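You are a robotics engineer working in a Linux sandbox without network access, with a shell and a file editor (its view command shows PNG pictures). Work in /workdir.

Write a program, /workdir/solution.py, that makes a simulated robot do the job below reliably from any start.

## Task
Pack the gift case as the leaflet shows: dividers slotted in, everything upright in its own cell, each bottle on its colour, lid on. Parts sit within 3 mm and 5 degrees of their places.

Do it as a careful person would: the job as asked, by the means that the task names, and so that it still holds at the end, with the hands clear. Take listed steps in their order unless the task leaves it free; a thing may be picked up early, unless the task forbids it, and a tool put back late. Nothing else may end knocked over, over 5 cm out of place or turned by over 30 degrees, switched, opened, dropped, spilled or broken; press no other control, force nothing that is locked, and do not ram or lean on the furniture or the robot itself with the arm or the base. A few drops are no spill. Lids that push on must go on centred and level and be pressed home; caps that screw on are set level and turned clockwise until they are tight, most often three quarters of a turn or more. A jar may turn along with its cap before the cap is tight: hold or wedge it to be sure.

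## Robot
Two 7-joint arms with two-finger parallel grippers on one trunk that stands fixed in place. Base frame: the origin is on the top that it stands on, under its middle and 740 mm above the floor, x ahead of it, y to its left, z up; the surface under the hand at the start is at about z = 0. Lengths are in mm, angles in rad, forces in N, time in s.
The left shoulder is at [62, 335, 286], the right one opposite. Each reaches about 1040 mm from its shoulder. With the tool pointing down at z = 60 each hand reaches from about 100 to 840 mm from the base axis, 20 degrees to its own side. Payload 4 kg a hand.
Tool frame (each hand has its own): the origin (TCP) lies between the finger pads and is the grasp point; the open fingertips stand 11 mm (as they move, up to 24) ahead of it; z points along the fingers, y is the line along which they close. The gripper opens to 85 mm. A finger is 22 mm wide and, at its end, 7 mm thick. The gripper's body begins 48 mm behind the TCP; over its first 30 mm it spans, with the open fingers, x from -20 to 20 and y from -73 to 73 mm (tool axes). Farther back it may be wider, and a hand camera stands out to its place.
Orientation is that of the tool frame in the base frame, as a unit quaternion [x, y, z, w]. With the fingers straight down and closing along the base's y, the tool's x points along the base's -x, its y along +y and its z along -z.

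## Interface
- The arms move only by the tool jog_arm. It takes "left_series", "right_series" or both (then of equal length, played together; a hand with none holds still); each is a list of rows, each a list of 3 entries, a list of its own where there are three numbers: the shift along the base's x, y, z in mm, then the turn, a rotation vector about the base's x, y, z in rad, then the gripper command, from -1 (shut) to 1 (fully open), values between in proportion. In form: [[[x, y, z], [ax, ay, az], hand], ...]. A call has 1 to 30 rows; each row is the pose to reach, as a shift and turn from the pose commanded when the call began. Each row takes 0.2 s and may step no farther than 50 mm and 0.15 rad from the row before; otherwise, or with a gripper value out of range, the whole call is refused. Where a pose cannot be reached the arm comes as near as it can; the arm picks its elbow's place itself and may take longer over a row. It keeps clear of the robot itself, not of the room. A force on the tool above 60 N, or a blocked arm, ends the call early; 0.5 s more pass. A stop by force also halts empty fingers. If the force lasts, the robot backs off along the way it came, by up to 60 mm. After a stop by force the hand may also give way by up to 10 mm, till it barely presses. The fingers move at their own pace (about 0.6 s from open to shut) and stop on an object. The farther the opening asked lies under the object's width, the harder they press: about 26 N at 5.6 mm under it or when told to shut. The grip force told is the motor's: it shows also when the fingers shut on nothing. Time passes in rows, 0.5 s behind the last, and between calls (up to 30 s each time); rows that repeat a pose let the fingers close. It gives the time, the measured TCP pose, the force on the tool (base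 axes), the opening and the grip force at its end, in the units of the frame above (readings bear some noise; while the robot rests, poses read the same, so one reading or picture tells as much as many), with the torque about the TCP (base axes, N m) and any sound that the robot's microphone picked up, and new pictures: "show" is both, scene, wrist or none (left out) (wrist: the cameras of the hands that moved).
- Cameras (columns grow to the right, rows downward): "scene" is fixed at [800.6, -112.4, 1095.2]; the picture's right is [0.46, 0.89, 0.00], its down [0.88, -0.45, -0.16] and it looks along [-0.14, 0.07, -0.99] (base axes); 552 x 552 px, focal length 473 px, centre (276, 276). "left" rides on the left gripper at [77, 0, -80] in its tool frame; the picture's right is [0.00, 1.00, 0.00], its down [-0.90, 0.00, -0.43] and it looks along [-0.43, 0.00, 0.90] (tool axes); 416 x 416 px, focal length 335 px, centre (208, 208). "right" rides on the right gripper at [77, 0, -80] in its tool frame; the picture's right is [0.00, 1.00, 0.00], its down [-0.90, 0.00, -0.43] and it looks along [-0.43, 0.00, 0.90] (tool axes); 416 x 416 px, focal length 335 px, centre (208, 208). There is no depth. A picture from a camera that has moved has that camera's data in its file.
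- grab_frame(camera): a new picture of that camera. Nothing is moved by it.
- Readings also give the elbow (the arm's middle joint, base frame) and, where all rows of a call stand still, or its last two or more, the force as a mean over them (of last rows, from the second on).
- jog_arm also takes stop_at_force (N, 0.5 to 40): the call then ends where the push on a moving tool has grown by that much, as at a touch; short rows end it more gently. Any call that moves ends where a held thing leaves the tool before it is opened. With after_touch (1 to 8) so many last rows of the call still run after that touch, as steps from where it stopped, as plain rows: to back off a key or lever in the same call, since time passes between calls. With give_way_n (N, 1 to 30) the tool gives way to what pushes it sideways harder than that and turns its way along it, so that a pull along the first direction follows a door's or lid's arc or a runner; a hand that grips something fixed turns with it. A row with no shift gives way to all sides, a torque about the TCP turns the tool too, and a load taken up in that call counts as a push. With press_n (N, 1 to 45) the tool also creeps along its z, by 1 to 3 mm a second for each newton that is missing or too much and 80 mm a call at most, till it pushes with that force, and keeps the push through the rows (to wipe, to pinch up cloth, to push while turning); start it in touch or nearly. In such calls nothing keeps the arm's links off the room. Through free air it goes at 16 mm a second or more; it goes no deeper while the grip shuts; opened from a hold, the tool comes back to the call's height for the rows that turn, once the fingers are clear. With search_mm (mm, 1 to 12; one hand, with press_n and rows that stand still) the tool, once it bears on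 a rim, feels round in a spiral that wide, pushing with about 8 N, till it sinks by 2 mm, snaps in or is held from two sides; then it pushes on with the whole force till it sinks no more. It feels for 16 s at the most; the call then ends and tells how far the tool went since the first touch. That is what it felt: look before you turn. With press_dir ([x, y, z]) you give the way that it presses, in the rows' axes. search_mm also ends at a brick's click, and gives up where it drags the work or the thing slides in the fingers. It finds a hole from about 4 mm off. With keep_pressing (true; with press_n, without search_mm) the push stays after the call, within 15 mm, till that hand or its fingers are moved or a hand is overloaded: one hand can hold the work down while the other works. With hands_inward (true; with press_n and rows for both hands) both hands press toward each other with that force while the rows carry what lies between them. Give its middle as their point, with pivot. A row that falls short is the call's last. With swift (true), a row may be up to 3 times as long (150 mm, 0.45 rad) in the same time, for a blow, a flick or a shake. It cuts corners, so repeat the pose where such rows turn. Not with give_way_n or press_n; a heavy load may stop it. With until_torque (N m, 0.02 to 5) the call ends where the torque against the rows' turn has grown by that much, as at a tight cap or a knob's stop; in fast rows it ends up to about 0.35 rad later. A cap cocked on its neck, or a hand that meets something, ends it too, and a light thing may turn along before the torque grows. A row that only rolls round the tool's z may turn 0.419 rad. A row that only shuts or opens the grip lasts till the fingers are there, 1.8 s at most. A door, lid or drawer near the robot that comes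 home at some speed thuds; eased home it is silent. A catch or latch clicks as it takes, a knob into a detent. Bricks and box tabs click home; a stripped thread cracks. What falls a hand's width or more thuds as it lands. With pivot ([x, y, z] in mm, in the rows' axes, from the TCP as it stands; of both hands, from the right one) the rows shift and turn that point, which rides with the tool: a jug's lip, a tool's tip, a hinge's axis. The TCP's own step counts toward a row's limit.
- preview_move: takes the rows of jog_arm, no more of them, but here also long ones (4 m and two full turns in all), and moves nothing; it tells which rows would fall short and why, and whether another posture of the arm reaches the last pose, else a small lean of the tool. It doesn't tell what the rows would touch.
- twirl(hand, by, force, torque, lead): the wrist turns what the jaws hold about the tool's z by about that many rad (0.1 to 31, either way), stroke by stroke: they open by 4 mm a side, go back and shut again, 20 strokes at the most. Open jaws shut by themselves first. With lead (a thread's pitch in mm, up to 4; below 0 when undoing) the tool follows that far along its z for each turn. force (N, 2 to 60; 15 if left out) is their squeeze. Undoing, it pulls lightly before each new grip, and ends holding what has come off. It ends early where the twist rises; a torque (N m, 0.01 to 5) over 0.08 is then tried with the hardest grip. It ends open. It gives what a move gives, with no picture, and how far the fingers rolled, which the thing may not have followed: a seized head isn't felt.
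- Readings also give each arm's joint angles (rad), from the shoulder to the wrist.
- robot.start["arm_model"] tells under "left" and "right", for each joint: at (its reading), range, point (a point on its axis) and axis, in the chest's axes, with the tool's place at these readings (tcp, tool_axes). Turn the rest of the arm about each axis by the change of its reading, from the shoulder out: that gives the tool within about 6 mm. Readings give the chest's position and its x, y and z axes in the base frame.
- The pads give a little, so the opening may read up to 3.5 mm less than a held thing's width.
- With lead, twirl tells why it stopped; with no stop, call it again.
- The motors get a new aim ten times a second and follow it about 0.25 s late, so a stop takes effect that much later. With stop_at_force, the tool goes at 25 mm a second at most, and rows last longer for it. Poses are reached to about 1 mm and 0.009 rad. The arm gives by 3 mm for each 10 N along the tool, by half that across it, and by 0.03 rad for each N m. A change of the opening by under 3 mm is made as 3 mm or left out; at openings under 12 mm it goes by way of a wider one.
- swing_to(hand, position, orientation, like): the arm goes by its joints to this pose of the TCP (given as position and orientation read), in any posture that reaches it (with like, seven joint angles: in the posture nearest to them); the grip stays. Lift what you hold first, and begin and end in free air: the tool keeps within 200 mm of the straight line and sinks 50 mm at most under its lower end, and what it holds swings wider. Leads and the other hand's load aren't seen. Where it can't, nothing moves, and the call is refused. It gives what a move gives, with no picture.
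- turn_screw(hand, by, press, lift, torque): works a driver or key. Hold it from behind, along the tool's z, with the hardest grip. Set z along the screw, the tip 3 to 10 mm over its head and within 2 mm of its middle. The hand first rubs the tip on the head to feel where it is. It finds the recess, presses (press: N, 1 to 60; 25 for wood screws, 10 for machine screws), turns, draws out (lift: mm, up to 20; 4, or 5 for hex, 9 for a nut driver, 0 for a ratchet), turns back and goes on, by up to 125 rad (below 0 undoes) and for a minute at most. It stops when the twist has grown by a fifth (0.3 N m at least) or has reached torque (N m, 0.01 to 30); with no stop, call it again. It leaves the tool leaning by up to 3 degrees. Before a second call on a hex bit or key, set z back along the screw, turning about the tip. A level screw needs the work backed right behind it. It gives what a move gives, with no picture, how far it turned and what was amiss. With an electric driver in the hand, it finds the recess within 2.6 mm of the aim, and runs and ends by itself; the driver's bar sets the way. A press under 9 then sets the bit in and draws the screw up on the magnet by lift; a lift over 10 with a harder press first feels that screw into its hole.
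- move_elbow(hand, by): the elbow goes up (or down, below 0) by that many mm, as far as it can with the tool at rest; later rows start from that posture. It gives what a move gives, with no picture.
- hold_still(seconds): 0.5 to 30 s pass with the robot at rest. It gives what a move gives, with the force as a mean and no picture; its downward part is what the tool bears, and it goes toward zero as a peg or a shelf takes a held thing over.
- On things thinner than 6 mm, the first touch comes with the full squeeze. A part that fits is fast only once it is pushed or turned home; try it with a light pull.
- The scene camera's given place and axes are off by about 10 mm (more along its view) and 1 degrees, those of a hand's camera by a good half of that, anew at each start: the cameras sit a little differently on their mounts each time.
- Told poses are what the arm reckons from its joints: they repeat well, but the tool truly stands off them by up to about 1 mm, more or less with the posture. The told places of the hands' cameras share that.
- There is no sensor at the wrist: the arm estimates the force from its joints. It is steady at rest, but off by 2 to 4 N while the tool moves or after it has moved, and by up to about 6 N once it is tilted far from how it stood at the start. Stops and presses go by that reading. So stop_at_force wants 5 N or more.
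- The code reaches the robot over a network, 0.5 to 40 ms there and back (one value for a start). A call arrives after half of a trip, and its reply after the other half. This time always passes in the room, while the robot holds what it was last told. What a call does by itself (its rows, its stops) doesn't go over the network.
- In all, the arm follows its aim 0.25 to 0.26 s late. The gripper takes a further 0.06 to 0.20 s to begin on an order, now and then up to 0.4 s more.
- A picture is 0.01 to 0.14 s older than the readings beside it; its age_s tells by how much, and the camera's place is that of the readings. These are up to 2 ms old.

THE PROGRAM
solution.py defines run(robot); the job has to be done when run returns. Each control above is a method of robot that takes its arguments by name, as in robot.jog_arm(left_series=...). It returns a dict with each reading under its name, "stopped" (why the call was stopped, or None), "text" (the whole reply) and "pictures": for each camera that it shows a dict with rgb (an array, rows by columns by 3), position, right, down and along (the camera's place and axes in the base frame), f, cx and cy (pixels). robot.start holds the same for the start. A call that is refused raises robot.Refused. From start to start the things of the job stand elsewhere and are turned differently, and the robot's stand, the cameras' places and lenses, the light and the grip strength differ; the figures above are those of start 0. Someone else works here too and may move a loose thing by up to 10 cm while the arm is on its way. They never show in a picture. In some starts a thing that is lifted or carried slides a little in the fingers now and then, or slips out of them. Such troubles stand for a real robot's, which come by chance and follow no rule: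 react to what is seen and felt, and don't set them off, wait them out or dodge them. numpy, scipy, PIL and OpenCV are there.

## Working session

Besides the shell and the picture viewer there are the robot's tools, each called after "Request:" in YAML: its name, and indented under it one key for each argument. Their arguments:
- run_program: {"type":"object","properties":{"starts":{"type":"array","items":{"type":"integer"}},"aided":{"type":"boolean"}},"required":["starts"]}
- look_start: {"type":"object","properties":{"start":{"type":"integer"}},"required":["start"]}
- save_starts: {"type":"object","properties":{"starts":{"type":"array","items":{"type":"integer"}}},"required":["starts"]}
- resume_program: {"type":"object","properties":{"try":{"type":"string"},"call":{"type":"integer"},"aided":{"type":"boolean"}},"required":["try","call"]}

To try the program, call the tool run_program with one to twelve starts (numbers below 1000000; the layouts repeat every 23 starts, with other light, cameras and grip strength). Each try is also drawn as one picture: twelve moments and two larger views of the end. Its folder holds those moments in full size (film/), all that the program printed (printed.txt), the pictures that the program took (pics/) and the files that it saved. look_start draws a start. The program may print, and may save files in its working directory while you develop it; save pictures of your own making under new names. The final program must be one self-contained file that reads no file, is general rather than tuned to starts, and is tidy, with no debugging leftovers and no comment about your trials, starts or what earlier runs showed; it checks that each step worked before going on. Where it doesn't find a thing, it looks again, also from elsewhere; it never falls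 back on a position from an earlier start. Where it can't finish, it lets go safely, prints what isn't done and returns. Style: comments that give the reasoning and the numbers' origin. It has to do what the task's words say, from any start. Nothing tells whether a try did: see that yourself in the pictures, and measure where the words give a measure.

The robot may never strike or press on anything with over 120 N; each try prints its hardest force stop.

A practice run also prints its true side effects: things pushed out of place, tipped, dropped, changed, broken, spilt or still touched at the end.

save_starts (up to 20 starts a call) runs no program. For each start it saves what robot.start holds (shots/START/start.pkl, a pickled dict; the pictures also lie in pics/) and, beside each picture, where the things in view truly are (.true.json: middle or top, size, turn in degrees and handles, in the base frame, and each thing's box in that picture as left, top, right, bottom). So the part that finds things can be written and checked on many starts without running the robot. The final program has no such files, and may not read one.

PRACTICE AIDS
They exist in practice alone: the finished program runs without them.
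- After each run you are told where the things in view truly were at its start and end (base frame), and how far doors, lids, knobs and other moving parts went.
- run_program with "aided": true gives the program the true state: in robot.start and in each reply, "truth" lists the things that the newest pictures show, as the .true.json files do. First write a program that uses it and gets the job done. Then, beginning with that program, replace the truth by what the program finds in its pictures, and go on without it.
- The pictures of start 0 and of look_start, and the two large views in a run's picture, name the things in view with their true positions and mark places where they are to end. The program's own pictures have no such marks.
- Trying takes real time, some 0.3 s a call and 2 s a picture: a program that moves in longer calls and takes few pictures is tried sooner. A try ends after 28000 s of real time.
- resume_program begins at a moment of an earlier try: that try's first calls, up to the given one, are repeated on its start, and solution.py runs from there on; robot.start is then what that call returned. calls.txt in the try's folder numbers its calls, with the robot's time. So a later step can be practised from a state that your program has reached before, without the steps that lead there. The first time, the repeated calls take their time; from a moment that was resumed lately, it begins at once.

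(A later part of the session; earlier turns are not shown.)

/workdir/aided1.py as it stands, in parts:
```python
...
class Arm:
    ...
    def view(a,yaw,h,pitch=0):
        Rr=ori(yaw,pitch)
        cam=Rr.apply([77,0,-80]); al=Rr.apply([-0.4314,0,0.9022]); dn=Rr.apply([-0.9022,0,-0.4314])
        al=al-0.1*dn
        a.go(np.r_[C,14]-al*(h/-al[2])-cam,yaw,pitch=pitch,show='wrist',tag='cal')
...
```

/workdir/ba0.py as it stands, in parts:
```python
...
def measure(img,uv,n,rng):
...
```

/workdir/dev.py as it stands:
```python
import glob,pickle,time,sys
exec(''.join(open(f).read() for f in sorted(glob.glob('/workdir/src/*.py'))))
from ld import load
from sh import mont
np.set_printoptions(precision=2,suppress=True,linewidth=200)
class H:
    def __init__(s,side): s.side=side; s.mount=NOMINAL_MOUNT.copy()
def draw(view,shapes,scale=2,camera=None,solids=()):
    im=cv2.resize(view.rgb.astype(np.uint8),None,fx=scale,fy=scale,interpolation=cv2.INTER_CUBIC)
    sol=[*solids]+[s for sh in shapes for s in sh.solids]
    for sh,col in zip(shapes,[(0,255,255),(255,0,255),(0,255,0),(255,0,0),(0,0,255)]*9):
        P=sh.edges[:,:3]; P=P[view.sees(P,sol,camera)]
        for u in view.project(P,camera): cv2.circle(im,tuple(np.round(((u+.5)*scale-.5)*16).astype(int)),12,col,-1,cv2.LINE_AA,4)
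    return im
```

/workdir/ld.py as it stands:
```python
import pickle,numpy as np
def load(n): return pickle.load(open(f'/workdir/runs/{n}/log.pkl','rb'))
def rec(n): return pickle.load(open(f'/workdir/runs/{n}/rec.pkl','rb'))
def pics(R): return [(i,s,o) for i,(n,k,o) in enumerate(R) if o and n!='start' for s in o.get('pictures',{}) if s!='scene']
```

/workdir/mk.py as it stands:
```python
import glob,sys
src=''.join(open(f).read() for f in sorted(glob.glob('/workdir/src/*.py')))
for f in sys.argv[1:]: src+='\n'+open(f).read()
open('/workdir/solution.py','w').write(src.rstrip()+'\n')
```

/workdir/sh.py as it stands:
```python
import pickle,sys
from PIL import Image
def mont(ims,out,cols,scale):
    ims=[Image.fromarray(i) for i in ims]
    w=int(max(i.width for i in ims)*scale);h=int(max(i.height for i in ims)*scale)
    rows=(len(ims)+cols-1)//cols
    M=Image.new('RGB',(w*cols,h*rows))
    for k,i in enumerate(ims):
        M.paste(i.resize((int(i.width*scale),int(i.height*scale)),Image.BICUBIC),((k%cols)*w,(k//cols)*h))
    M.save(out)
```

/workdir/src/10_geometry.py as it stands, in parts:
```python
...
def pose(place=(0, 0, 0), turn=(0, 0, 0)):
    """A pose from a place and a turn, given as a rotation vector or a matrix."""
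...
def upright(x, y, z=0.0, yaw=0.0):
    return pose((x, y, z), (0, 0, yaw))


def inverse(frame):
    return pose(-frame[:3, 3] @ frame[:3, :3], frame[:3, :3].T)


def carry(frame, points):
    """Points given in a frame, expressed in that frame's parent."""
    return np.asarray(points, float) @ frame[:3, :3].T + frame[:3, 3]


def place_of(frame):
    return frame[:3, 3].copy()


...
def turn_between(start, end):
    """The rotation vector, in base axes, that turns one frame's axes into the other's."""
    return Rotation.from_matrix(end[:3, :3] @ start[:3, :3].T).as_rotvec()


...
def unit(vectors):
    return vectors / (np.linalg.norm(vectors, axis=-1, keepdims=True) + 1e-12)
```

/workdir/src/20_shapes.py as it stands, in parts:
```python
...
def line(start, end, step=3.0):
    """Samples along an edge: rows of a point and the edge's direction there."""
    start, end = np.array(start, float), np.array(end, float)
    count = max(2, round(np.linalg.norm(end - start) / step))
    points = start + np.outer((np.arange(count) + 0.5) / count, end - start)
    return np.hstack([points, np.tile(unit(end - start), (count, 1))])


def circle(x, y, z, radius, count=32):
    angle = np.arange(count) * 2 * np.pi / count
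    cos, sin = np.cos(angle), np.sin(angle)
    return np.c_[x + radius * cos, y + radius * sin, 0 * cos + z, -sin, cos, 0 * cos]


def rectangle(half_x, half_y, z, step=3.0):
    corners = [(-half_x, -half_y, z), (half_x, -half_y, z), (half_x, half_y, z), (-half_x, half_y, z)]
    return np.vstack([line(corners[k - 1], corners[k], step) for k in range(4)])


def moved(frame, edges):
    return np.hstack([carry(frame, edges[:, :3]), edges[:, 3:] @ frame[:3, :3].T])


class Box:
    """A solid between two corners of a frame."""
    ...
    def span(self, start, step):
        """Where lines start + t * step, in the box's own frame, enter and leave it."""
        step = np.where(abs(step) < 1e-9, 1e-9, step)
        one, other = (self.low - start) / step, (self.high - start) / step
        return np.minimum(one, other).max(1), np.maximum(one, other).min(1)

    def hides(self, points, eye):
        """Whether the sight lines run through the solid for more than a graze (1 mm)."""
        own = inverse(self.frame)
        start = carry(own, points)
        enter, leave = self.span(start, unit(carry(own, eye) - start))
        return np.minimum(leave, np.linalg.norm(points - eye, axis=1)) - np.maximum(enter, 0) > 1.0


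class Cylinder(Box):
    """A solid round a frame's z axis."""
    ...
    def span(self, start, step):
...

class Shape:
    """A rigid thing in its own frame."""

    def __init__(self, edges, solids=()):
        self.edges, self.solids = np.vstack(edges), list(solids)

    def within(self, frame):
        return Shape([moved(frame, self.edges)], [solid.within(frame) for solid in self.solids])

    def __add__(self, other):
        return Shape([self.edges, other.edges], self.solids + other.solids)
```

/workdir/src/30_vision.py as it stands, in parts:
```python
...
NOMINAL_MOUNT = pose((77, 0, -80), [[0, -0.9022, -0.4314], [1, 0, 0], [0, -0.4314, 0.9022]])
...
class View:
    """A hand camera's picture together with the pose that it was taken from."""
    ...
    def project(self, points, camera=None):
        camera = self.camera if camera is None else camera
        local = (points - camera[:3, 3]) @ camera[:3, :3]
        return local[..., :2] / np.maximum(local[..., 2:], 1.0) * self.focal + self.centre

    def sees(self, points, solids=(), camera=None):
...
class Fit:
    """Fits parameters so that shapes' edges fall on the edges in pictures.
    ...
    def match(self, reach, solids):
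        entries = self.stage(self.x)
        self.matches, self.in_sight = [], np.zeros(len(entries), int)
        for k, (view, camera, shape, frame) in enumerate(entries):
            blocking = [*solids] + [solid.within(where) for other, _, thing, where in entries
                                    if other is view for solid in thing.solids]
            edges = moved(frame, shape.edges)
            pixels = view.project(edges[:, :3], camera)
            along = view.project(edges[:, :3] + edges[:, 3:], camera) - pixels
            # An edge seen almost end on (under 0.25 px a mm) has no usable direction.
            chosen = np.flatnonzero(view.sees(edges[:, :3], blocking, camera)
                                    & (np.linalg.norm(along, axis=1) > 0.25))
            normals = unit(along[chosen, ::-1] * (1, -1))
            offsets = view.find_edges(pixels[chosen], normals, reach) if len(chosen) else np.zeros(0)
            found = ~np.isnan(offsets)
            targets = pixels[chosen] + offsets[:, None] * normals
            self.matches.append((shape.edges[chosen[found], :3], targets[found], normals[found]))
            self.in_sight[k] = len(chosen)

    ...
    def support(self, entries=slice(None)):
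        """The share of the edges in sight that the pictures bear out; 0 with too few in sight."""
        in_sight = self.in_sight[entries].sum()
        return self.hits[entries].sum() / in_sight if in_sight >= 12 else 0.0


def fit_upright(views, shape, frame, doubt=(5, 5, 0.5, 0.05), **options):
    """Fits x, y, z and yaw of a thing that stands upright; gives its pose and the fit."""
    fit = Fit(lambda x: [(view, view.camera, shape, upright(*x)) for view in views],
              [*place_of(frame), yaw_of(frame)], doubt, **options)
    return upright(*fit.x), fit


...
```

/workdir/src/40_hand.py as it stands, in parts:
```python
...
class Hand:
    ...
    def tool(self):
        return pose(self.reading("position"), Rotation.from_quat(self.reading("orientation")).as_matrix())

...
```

Request:
run_program:
  starts: [2]
  aided: true

```text
start 2: the program ran to its end; ended at 63 s after 55 calls; force stops 0; side effects: none; picture: runs/011_start2/film.png
truly, at the start (base frame, mm): long divider middle [560.0, -270.0, 36.0], turned 90.0 degrees; short divider middle [660.0, -335.0, 36.0], turned 90.0 degrees; short divider middle [660.0, -205.0, 36.0], turned 90.0 degrees; short divider middle [610.0, -335.0, 36.0], turned 90.0 degrees; short divider middle [610.0, -205.0, 36.0], turned 90.0 degrees; cherry gift bottle middle [478.0, 344.0, 55.0], turned 42.0 degrees; ginger gift bottle middle [695.0, 128.0, 55.0], turned -148.0 degrees; lemon gift bottle middle [390.0, 291.0, 55.0], turned 140.0 degrees; mint gift bottle middle [550.0, 403.0, 55.0], turned -111.0 degrees; vanilla gift bottle middle [556.0, 299.0, 55.0], turned -41.0 degrees; cinnamon gift bottle middle [384.0, 72.0, 55.0], turned 124.0 degrees; elderberry gift bottle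 middle [635.0, 270.0, 55.0], turned 56.0 degrees; lavender gift bottle middle [644.0, -4.0, 55.0], turned -55.0 degrees; recipe tube middle [437.0, 420.0, 53.0], turned -10.0 degrees; bar measure middle [699.0, 353.0, 51.0], turned 121.0 degrees; gift case lid middle [436.0, -288.0, 56.0], turned -98.0 degrees
truly, at the end (base frame, mm): long divider middle [560.0, -270.0, 36.0], turned 90.0 degrees; short divider middle [660.0, -335.0, 36.0], turned 90.0 degrees; short divider middle [660.0, -205.0, 36.0], turned 90.0 degrees; short divider middle [610.0, -335.0, 36.0], turned 90.0 degrees; short divider middle [610.0, -205.0, 36.0], turned 90.0 degrees; cherry gift bottle middle [478.0, 344.0, 55.0], turned 42.0 degrees; ginger gift bottle middle [695.0, 128.0, 55.0], turned -148.0 degrees; lemon gift bottle middle [390.0, 291.0, 55.0], turned 140.0 degrees; mint gift bottle middle [550.0, 403.0, 55.0], turned -111.0 degrees; vanilla gift bottle middle [556.0, 299.0, 55.0], turned -41.0 degrees; cinnamon gift bottle middle [384.0, 72.0, 55.0], turned 124.0 degrees; elderberry gift bottle middle [635.0, 270.0, 55.0], turned 56.0 degrees; lavender gift bottle middle [644.0, -4.0, 55.0], turned -55.0 degrees; recipe tube middle [437.0, 420.0, 53.0], turned -10.0 degrees; bar measure middle [699.0, 353.0, 51.0], turned 121.0 degrees; gift case lid middle [436.0, -288.0, 56.0], turned -98.0 degrees
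```

```bash
cd /workdir && cat > t4.py <<'E'
from dev import *
from ld import *
def dots(r): return Shape([circle(22.5*i,45*j,14,r) for i in (-1,1) for j in range(-2,3) if (i,j)!=(1,0)],
  [Box((s*43.5,-120,8),(s*50,120,57)) for s in (-1,1)]+[Box((-50,s*111,8),(50,s*120,57)) for s in (-1,1)])
cal=pickle.load(open('cal2.pkl','rb')); x=cal['008_start2','right']
h=H('right'); h.mount=NOMINAL_MOUNT@pose(x[4:7],x[7:10])
R=rec('011_start2'); cmd=np.zeros(6); p0=None
for i,s,o in pics(R):
    r=R[i][1]['right_series'][-1]; cmd+=np.r_[r[0],np.array(r[1])*1e3]
    v=View(h,o); F,fit=fit_upright([v],dots(15.7),upright(525,20),(5,5,3,.05))
    if p0 is None: p0=v.tool; F0=fit.x
    told=place_of(v.tool)-place_of(p0)
    print(i,'cmd',cmd[[0,1,2,5]],'told',told,(turn_between(p0,v.tool)*1e3).round(1),'seen-told',(F0-fit.x)*[1,1,1,1e3])
E
python t4.py
```

```text
4 cmd [0. 0. 0. 0.] told [0. 0. 0.] [0. 0. 0.] seen-told [0. 0. 0. 0.]
5 cmd [0. 0. 0. 0.] told [ 0.3 -0.2  0.5] [ 0.1 -0.3 -0.1] seen-told [-0.22  0.18 -0.27 -0.04]
6 cmd [0.   0.25 0.   0.  ] told [ 0.3 -0.2  0.4] [-0.  -0.1 -0.1] seen-told [-0.24  0.18 -0.28 -0.06]
7 cmd [0.  0.5 0.  0. ] told [ 0.3 -0.2  0.5] [-0.  -0.2 -0.1] seen-told [-0.24  0.17 -0.37 -0.14]
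8 cmd [0.   0.75 0.   0.  ] told [ 0.3 -0.2  0.5] [-0.  -0.1 -0.1] seen-told [-0.24  0.17 -0.38 -0.12]
9 cmd [0. 1. 0. 0.] told [-0.2  1.3  0.5] [-0.1  0.   0.1] seen-told [-0.01  0.1  -0.5  -0.2 ]
10 cmd [0.   1.25 0.   0.  ] told [-0.2  1.3  0.6] [ 0.  -0.2  0.2] seen-told [-0.01  0.09 -0.48 -0.24]
11 cmd [0.  1.5 0.  0. ] told [-0.2  1.3  0.6] [ 0.1 -0.1  0.2] seen-told [-0.01  0.1  -0.48 -0.1 ]
12 cmd [0.   1.75 0.   0.  ] told [-0.2  1.3  0.6] [ 0.1 -0.1  0.2] seen-told [-0.01  0.08 -0.48 -0.25]
13 cmd [0. 2. 0. 0.] told [-0.2  1.3  0.6] [ 0.  -0.1  0.1] seen-told [ 0.    0.09 -0.46 -0.17]
14 cmd [0.   2.25 0.   0.  ] told [-0.2  1.3  0.6] [ 0.  -0.1  0.2] seen-told [-0.01  0.08 -0.49 -0.26]
15 cmd [0.  2.5 0.  0. ] told [0.3 2.2 0.4] [-0.1  0.4 -0.1] seen-told [ 0.07  0.04 -0.51 -0.  ]
16 cmd [0.25 2.5  0.   0.  ] told [0.3 2.1 0.5] [-0.   0.1 -0.1] seen-told [ 0.08  0.13 -0.43 -0.09]
17 cmd [0.5 2.5 0.  0. ] told [0.3 2.1 0.5] [-0.   0.2 -0.1] seen-told [ 0.08  0.12 -0.48 -0.1 ]
18 cmd [0.75 2.5  0.   0.  ] told [0.3 2.1 0.5] [-0.   0.1 -0.1] seen-told [ 0.08  0.12 -0.47 -0.1 ]
19 cmd [1.  2.5 0.  0. ] told [0.3 2.1 0.5] [-0.   0.1 -0.1] seen-told [ 0.08  0.12 -0.47 -0.12]
20 cmd [1.25 2.5  0.   0.  ] told [1.2 1.6 0.4] [ 0.1 -0.1  0.1] seen-told [ 0.07 -0.05 -0.35 -0.12]
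21 cmd [1.5 2.5 0.  0. ] told [1.  1.7 0.3] [0.  0.1 0.1] seen-told [ 0.15 -0.05 -0.26 -0.29]
22 cmd [1.75 2.5  0.   0.  ] told [1.1 1.7 0.4] [ 0.1 -0.   0.2] seen-told [ 0.07 -0.05 -0.31 -0.22]
23 cmd [2.  2.5 0.  0. ] told [1.5 2.1 0.2] [-0.1  0.4  0.3] seen-told [ 0.07  0.04 -0.33 -0.25]
24 cmd [ 2.   2.5 -1.   0. ] told [ 1.6  1.9 -0.6] [-0.4  0.1  0.3] seen-told [-0.02  0.14 -0.46 -0.4 ]
25 cmd [ 2.   2.5 -2.   0. ] told [ 1.5  1.8 -1.7] [0.  0.2 0.1] seen-told [ 0.03  0.16 -0.52 -0.28]
26 cmd [ 2.   2.5 -3.   0. ] told [ 1.6  1.9 -2.7] [-0.   0.1 -0. ] seen-told [-0.12  0.03 -0.6  -0.08]
27 cmd [ 2.   2.5 -4.   0. ] told [ 1.5  2.  -4. ] [-0.2  0.3 -0. ] seen-told [-0.01 -0.07 -0.41 -0.25]
28 cmd [ 2.   2.5 -5.   0. ] told [ 1.6  2.  -4.7] [ 0.  -0.5  0.2] seen-told [-0.15  0.07 -0.44 -0.2 ]
29 cmd [ 2.   2.5 -6.   0. ] told [ 1.5  2.  -4.9] [ 0.  -0.2  0.3] seen-told [-0.12 -0.04 -0.54 -0.36]
30 cmd [ 2.   2.5 -7.   0. ] told [ 1.6  1.9 -6.4] [0.1 0.2 0.2] seen-told [-0.03  0.16 -0.45 -0.24]
31 cmd [ 2.   2.5 -8.   0. ] told [ 1.6  2.1 -7.6] [-0.6  0.  -0.1] seen-told [-0.1   0.02 -0.43 -0.06]
32 cmd [  2.    2.5 -11.    0. ] told [  1.5   2.1 -10.8] [-0.2  0.2 -0.1] seen-told [ 0.2   0.03 -0.42 -0.12]
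33 cmd [  2.    2.5 -14.    0. ] told [  1.9   2.1 -12.8] [-0.3  0.1  0.1] seen-told [-0.06  0.19 -0.76 -0.27]
34 cmd [  2.    2.5 -17.    0. ] told [  1.9   2.3 -16.9] [-0.7  0.3  0. ] seen-told [-0.03 -0.05 -0.44 -0.19]
35 cmd [  2.    2.5 -20.    0. ] told [  2.    2.2 -19.9] [-0.4  0.4  0.1] seen-told [-0.27 -0.04 -0.31 -0.33]
36 cmd [  2.    2.5 -23.    0. ] told [  1.7   2.2 -22.3] [-0.3  0.2  0. ] seen-told [ 0.11  0.   -0.67 -0.16]
37 cmd [  2.    2.5 -26.    0. ] told [  2.    1.9 -25.1] [-0.4  0.2  0.1] seen-told [-0.05  0.42 -0.52 -0.22]
38 cmd [  2.    2.5 -26.    3. ] told [  1.9   1.9 -25.1] [-0.1 -0.1  8.9] seen-told [-0.03  0.34 -0.57 -0.23]
39 cmd [  2.    2.5 -26.    6. ] told [  1.9   1.9 -25.1] [-0.1 -0.1  8.8] seen-told [-0.03  0.38 -0.55 -0.17]
40 cmd [  2.    2.5 -26.    9. ] told [  1.9   1.9 -25.1] [-0.  -0.2  8.8] seen-told [-0.03  0.38 -0.52 -0.18]
41 cmd [  2.    2.5 -26.   12. ] told [  2.    1.9 -25.1] [-0.3 -0.  17.9] seen-told [-0.08  0.33 -0.63 -0.14]
42 cmd [  2.    2.5 -26.   15. ] told [  2.    1.9 -25.1] [-0.3  0.  17.6] seen-told [-0.07  0.34 -0.61 -0.12]
43 cmd [  2.    2.5 -26.   18. ] told [  2.    1.9 -25.1] [-0.3 -0.  17.7] seen-told [-0.09  0.36 -0.59 -0.27]
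44 cmd [  2.    2.5 -26.   21. ] told [  2.    1.8 -25.2] [-0.4  0.4 26.4] seen-told [-0.03  0.46 -0.52 -0.33]
45 cmd [  2.    2.5 -26.   24. ] told [  2.    1.9 -25.2] [-0.4  0.3 26.3] seen-told [-0.01  0.36 -0.49 -0.13]
46 cmd [  2.     2.75 -26.    26.  ] told [  1.7   1.9 -24.9] [ 2.6 -2.7 28.8] seen-told [-0.01  0.34 -0.46 -0.24]
47 cmd [  2.   3. -26.  28.] told [  1.8   1.9 -25.4] [ 3.9 -0.2 28.4] seen-told [-0.04  0.37 -0.46 -0.31]
48 cmd [  2.     3.25 -26.    30.  ] told [  1.5   2.1 -24.9] [ 4.8 -1.7 33.3] seen-told [-0.02  0.35 -0.59 -0.48]
49 cmd [  2.    3.5 -26.   32. ] told [  1.9   2.  -25.3] [ 0.7 -2.4 40.1] seen-told [ 0.01  0.41 -0.55 -0.15]
50 cmd [  2.     3.75 -26.    34.  ] told [  1.3   2.6 -25.8] [ 2.1 -0.9 36.3] seen-told [-0.04 -0.01 -0.58 -0.28]
51 cmd [  2.   4. -26.  36.] told [  1.1   2.8 -25.2] [ 3.1 -3.  39.2] seen-told [ 0.14 -0.1  -0.36 -0.41]
52 cmd [  2.     4.25 -27.    36.  ] told [  1.6   3.2 -26.6] [ 3.1 -1.9 39.7] seen-told [ 0.09 -0.1  -0.45 -0.61]
53 cmd [  2.    4.5 -28.   36. ] told [  1.6   3.  -27.6] [ 2.8 -2.1 39.8] seen-told [ 0.12  0.13 -0.37 -0.67]
54 cmd [  2.     4.75 -29.    36.  ] told [  1.5   3.  -28.8] [ 3.  -2.4 39.8] seen-told [ 0.08  0.05 -0.4  -0.48]
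55 cmd [  2.   5. -30.  36.] told [  2.1   3.8 -29.8] [ 2.7 -1.8 39.6] seen-told [ 0.06  0.12 -0.63 -0.27]
```

```bash
cd /workdir
python - <<'E'
import re
s=open('src/20_shapes.py').read()
old=s[s.index('class Shape:'):]
new='''class Shape:
    """A rigid thing in its own frame. Its `outline` edges are rounded or faint, so they count
    only where they stand out against the background."""

    def __init__(self, edges, solids=(), outline=()):
        self.edges, self.solids = np.vstack([*edges, *outline]), list(solids)
        self.outline = np.arange(len(self.edges)) >= sum(map(len, edges))

    def within(self, frame):
        edges = moved(frame, self.edges)
        return Shape([edges[~self.outline]], [solid.within(frame) for solid in self.solids],
                     [edges[self.outline]])

    def __add__(self, other):
        return Shape([self.edges[~self.outline], other.edges[~other.outline]], self.solids + other.solids,
                     [self.edges[self.outline], other.edges[other.outline]])

    def shows(self, eye):
        """Which edges count from a viewpoint that is given in the shape's frame."""
        shown = np.ones(len(self.edges), bool)
        points = self.edges[self.outline, :3]
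        for solid in self.solids if len(points) else ():
            shown[self.outline] &= ~solid.hides(points, 2 * points - eye)
        return shown

'''
s=s.replace(old,new)
s=s.replace('''        """Whether the sight lines run through the solid for more than a graze (1 mm)."""
        own = inverse(self.frame)
        start = carry(own, points)
        enter, leave = self.span(start, unit(carry(own, eye) - start))
''','''        """Whether the lines from points to an eye run through the solid for more than a graze."""
        own = inverse(self.frame)
        start = carry(own, points)
        enter, leave = self.span(start, unit(carry(own, eye) - start))
''')
open('src/20_shapes.py','w').write(s)
s=open('src/30_vision.py').read()
s=s.replace('''            chosen = np.flatnonzero(view.sees(edges[:, :3], blocking, camera)
                                    & (np.linalg.norm(along, axis=1) > 0.25))
''','''            chosen = np.flatnonzero(shape.shows(carry(inverse(frame), camera[:3, 3]))
                                    & (np.linalg.norm(along, axis=1) > 0.25))
            chosen = chosen[view.sees(edges[chosen, :3], blocking, camera)]
''')
open('src/30_vision.py','w').write(s)
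E
cat > src/25_parts.py <<'E'

# ------------------------------------------------------------------------------------------
# The parts. Sizes in mm are measured on the parts themselves. Each part's frame lies in the
# middle of its foot, with x along its length and z up.
# ------------------------------------------------------------------------------------------

MAT = 8.0       # the top of the mat that everything stands on
FLOOR = 6.0     # the case's floor, above its foot
SHOULDER = 28.0  # the step that the lid comes to rest on
RIM = 50.0
PITCH = 45.0    # from cell to cell
CROSSINGS = PITCH * np.array([-1.5, -0.5, 0.5, 1.5])  # the short dividers' places along the case
DIVIDER_HEIGHT = 56.0
SIDES = (-1, 1)


def split(half, gaps, clear):
    """The stretches of -half..half that stay `clear` away from each gap."""
    ends = [-half, *[gap + side * clear for gap in gaps for side in SIDES], half]
    return list(zip(ends[::2], ends[1::2]))


def case_shape(dots):
    """Inner walls 222 x 87 with grooves 3.8 wide, a bevelled rim, a lip of 237 x 102 that takes
    the lid, and a body of 244 x 109."""
    edges = [circle(x, y, FLOOR, 15.7) for x, y in dots] + [rectangle(111, 43.5, FLOOR, 6)]
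    solids = [Box((-122, -54.5, 0), (122, 54.5, FLOOR - 0.5))]
    for side in SIDES:
        for offset in (-1.9, 1.9):
            feet = [(x + offset, side * 43.5) for x in CROSSINGS] + [(side * 111, offset)]
            edges += [line((*foot, FLOOR + 3), (*foot, RIM - 6), 4) for foot in feet]
        for inner, outer, top in ((0, 11, SHOULDER), (0, 7.5, RIM - 3), (1.1, 5, RIM)):
            solids += [Box((-111 - outer, side * (43.5 + inner), 0), (111 + outer, side * (43.5 + outer), top)),
                       Box((side * (111 + inner), -43.5 - outer, 0), (side * (111 + outer), 43.5 + outer, top))]
    outline = [rectangle(111 + out, 43.5 + out, z, 4)
               for out, z in ((5, RIM), (7.5, RIM - 3), (11, SHOULDER), (11, 0))]
    return Shape(edges, solids, outline)


def divider_shape(half, slots, slots_up):
    """A board 3 thick. Its slots are 3.8 wide and reach half way; on their side all corners
    are tapered over 6 mm, which the edges leave out."""
    top = DIVIDER_HEIGHT
    slotted, plain, inward = (top, 0, -1) if slots_up else (0, top, 1)
    edges = []
    for y in (-1.5, 1.5):
        edges.append(line((-half, y, plain), (half, y, plain)))
        edges += [line((a, y, slotted), (b, y, slotted)) for a, b in split(half - 3, slots, 5)]
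        edges += [line((side * half, y, plain), (side * half, y, slotted + 6 * inward), 2) for side in SIDES]
        edges += [line((x + side * 1.9, y, top / 2), (x + side * 1.9, y, slotted + 6 * inward))
                  for x in slots for side in SIDES]
    edges += [line((side * half, -1, plain), (side * half, 1, plain)) for side in SIDES]
    return Shape(edges, [Box((-half, -1.5, 0), (half, 1.5, top))])


def lid_shape():
    """A box of 244 x 109 x 78, with a handle of 70 x 14 x 18 whose edges are rounded."""
    corners = [line((a * 122, b * 54.5, 0), (a * 122, b * 54.5, 78)) for a in SIDES for b in SIDES]
    return Shape([rectangle(122, 54.5, 78), rectangle(122, 54.5, 0), *corners],
                 [Box((-122, -54.5, 0), (122, 54.5, 78)), Box((-35, -7, 78), (35, 7, 96))])


class Part:
    """A thing to pack: where it belongs in the case's frame, and how it is gripped."""

    def __init__(self, name, shape, seat, height, width, depth):
        self.name, self.shape, self.seat, self.height = name, shape, seat, height
        self.width, self.depth = width, depth  # between the pads; from its top to the fingertips
        self.frame = None                      # where it was last seen
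        self.packed = False


class Divider(Part):
    def __init__(self, name, half, slots, slots_up, seat):
        super().__init__(name, divider_shape(half, slots, slots_up), seat, DIVIDER_HEIGHT, 3, 16)
        self.half = half


class Item(Part):
    """A bottle, the tube or the measure. All three have a round top of 28 mm."""

    def __init__(self, name, column, row, height, radius, colours):
        solids = [Cylinder(14, 0, height), Cylinder(radius, 0, height - 28)]
        super().__init__(name, Shape([circle(0, 0, height, 14, 48)], solids),
                         upright(column * PITCH, row * PITCH / 2, FLOOR), height, 28, 16)
        self.radius, self.colours = radius, colours


def leaflet():
    """The parts in the leaflet's order. Row 1 is the one with the black dot."""
    parts = [Divider("long divider", 113.5, CROSSINGS, True, upright(0, 0, FLOOR))]
    parts += [Divider(f"short divider {k + 1}", 46, [0], False, upright(x, 0, FLOOR, np.pi / 2))
              for k, x in enumerate(CROSSINGS)]
    parts += [Item("measure", 0, -1, 86, 18, None), Item("recipe tube", 0, 1, 90, 17, None)]
    for name, column, row, colours in (
            ("green", 2, 1, None), ("yellow", 1, 1, None), ("orange", -1, 1, None), ("red", -2, 1, None),
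            ("blue", 2, -1, None), ("purple", 1, -1, None), ("brown", -1, -1, None), ("cream", -2, -1, None)):
        parts.append(Item(name + " bottle", column, row, 94, 19.5, colours))
    return parts + [Part("lid", lid_shape(), upright(0, 0, SHOULDER), 96, 14, 16)]

E
cat >> dev.py <<'E'
from ld import rec,pics
NAMES={'measure':'bar measure','recipe tube':'recipe tube','green bottle':'mint','yellow bottle':'lemon','orange bottle':'ginger','red bottle':'cherry','blue bottle':'lavender','purple bottle':'elder','brown bottle':'cinnamon','cream bottle':'vanilla','lid':'lid','long divider':'long'}
def truth(start):
    import json
    T=[]
    for c in ('scene','left','right'): T+=json.load(open(f'/workdir/shots/{start%23}/pics/000_{c}.true.json'))['things']
    return T
def draw(view,shapes,scale=2,camera=None,solids=()):
    camera=view.camera if camera is None else camera
    im=cv2.resize(view.rgb.astype(np.uint8),None,fx=scale,fy=scale,interpolation=cv2.INTER_CUBIC)
    sol=[*solids]+[s for sh in shapes for s in sh.solids]
    for sh,col in zip(shapes,[(0,255,255),(255,0,255),(0,255,0),(255,0,0),(0,0,255)]*9):
        P=sh.edges[sh.shows(camera[:3,3]),:3]; P=P[view.sees(P,sol,camera)]
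        for u in view.project(P,camera): cv2.circle(im,tuple(np.round(((u+.5)*scale-.5)*16).astype(int)),12,col,-1,cv2.LINE_AA,4)
    return im
E
cat > t5.py <<'E'
from dev import *
P=leaflet(); items=[p for p in P if isinstance(p,Item)]
CASE=case_shape([place_of(p.seat)[:2] for p in items if p.name!='measure'])
cal={}
def surveys():
    for k in (3,6,9,10):
        R=rec(f'010_start{k}'); yield k,[(s,o) for i,s,o in pics(R)]
    for k in (1,2,3,8,18): yield k+23*40,[(s,o) for t,s,o in load(f'008_start{k}') if t in('survey','cal','rack')]
if __name__=='__main__':
  for k,D in surveys():
    hs={s:H(s) for s in ('left','right')}; V=[View(hs[s],o) for s,o in D]
    ld=[t for s,o in D for t in o['truth'] if 'long' in t['name']][0]['centre']; C=np.array(ld[:2])+[-35,290]
    for s in hs:
        vs=[v for v in V if v.hand.side==s]
        x=[*C,8,np.pi/2,0,0,0,0,0,0]; t0=time.time()
        for sh,re in ((Shape([CASE.edges[:9*32]],CASE.solids),(16,16,12,8,5,3,2,1.5)),(CASE,(2.5,1.5,1.5))):
            fit=Fit(lambda x:[(v,v.tool@NOMINAL_MOUNT@pose(x[4:7],x[7:10]),sh,upright(*x[:4])) for v in vs],x,[10,10,1,.05,6,6,6,.015,.015,.015],reaches=re); x=fit.x
            print(k,s,fit.x[:3]-[*C,8],round((fit.x[3]-np.pi/2)*1e3,1),fit.x[4:7],fit.x[7:]*1e3,round(fit.support(),2),round(time.time()-t0,1))
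        hs[s].mount=NOMINAL_MOUNT@pose(x[4:7],x[7:10]); cal[k,s]=hs[s].mount; cal[k,'case']=upright(*x[:4])
    if k==9: mont([draw(v,[CASE.within(cal[k,'case'])]) for v in (V[8],V[9],V[20],V[23])],'v/a.png',2,1)
  pickle.dump(cal,open('cal3.pkl','wb'))
E
python t5.py
```

```text
3 left [ 0.04 -0.04  0.45] 0.1 [ -1.53   2.85 -13.49] [-1.95  2.01 -5.89] 1.0 0.4
3 left [ 0.05 -0.03  0.72] 0.2 [ -1.54   3.07 -14.01] [-1.69  2.03 -6.02] 0.86 0.8
3 right [0.15 0.29 0.45] 0.0 [ 1.55 -2.15 -0.96] [ 0.53 -0.66  4.04] 0.92 0.4
3 right [0.15 0.28 1.39] 0.4 [ 1.41 -1.05 -2.11] [ 2.71 -0.18  3.79] 0.87 0.8
6 left [-0.15 -0.44  0.54] -1.4 [ 1.34 -3.96 -4.15] [-5.14 -3.64  6.63] 1.0 0.4
6 left [-0.15 -0.44  1.  ] -1.5 [ 1.33 -3.39 -4.73] [-4.08 -3.63  6.85] 0.87 0.7
6 right [-0.7  -0.15 -0.1 ] -0.0 [-2.47 -2.67 -5.05] [ 4.73  1.16 -4.29] 0.99 0.4
6 right [-0.69 -0.16  0.25] 0.2 [-2.58 -2.19 -5.45] [ 5.66  1.54 -4.31] 0.85 0.7
9 left [-0.04 -0.44  0.05] -0.7 [ 1.34 -4.49 -4.37] [-2.93  3.66 -9.74] 1.0 0.4
9 left [-0.06 -0.43  0.14] -0.8 [ 1.41 -4.35 -4.89] [-2.91  3.46 -9.58] 0.87 0.7
9 right [ 0.42 -0.35  0.59] 0.5 [-0.7   4.26  3.54] [-7.87  5.61  7.55] 1.0 0.4
9 right [ 0.43 -0.36  1.12] 0.4 [-0.76  5.06  3.04] [-6.05  5.78  7.7 ] 0.82 0.8
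10 left [-0.14  1.13 -0.02] 1.6 [0.25 0.38 5.12] [ 5.21  0.16 -6.31] 0.99 0.4
10 left [-0.15  1.12  0.48] 1.7 [0.16 0.75 4.38] [ 5.59  0.47 -6.32] 0.85 0.6
10 right [0.09 0.4  1.21] 0.0 [-1.71 -1.39 -3.18] [ 5.   -8.98 -1.43] 0.99 0.5
10 right [0.09 0.39 1.23] -0.0 [-1.74 -1.17 -3.49] [ 5.34 -8.9  -1.39] 0.85 0.8
921 left [-0.12 -0.33  0.19] 9.0 [ 0.57 -1.96  7.73] [-0.45  2.43 -5.16] 0.96 0.4
921 left [-0.13 -0.32 -0.07] 13.3 [ 0.73 -1.46  7.53] [ 1.48  2.18 -9.33] 0.85 0.6
921 right [ 0.01 -0.02  1.1 ] 1.9 [ 9.12 -1.55 11.48] [4.44 3.45 0.79] 0.91 0.3
921 right [ 0.11 -0.14  1.39] -0.5 [ 9.65 -0.91 10.71] [5.75 1.85 2.73] 0.84 0.6
922 left [-0.26 -0.29  0.52] -0.2 [-0.92  0.66 -2.08] [ 0.08 -3.43  4.54] 1.0 0.3
922 left [-0.29 -0.3   0.49] 0.1 [-1.05  0.73 -2.51] [ 0.13 -2.92  4.56] 0.87 0.6
922 right [-0.19 -0.15 -0.59] -2.4 [ 6.74 -5.98 10.45] [ 2.85 -5.97  6.12] 1.0 0.4
922 right [-0.2  -0.16 -0.78] -3.0 [ 6.73 -5.82 10.33] [ 3.55 -6.1   6.96] 0.88 0.6
923 left [-0.12 -0.16  0.92] 0.4 [ -0.61   3.91 -13.7 ] [ 0.99 -0.89 -6.21] 1.0 0.3
923 left [-0.11 -0.13  0.7 ] 0.3 [ -0.87   3.88 -13.8 ] [ 0.97 -0.16 -5.91] 0.87 0.6
923 right [0.13 0.26 1.25] -1.2 [ 2.3  -1.88 -1.74] [ 0.37 -3.14  4.25] 0.93 0.4
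923 right [0.07 0.18 0.95] -3.0 [ 2.36 -1.45 -1.85] [ 1.95 -3.67  6.08] 0.89 0.6
928 left [-0.02 -0.11  0.49] 0.7 [-5.6  -0.3  -5.16] [ 1.    3.36 -2.29] 1.0 0.4
928 left [-0.07 -0.11  0.36] 0.1 [-5.72 -0.16 -5.46] [ 1.41  3.7  -1.81] 0.88 0.6
928 right [ 0.25  0.19 -0.32] 1.3 [-2.18  1.41 -1.67] [  8.02 -11.71 -13.43] 0.99 0.3
928 right [ 0.25  0.18 -0.63] -2.0 [-2.32  2.08 -1.62] [ 10.73 -11.66 -10.12] 0.86 0.6
938 left [-0.25 -0.21  0.45] -1.2 [ 2.05 -4.06 -6.94] [-11.05  -5.73  -2.68] 1.0 0.4
938 left [-0.25 -0.21  0.39] -0.8 [ 1.88 -3.98 -7.04] [-10.73  -5.08  -2.85] 0.85 0.6
938 right [-0.45  0.08  1.38] -4.5 [1.98 7.91 4.06] [-4.32  6.13  0.89] 1.0 0.3
938 right [-0.46  0.03  1.16] -3.3 [1.99 7.75 4.06] [-4.72  6.04 -0.18] 0.85 0.6
```

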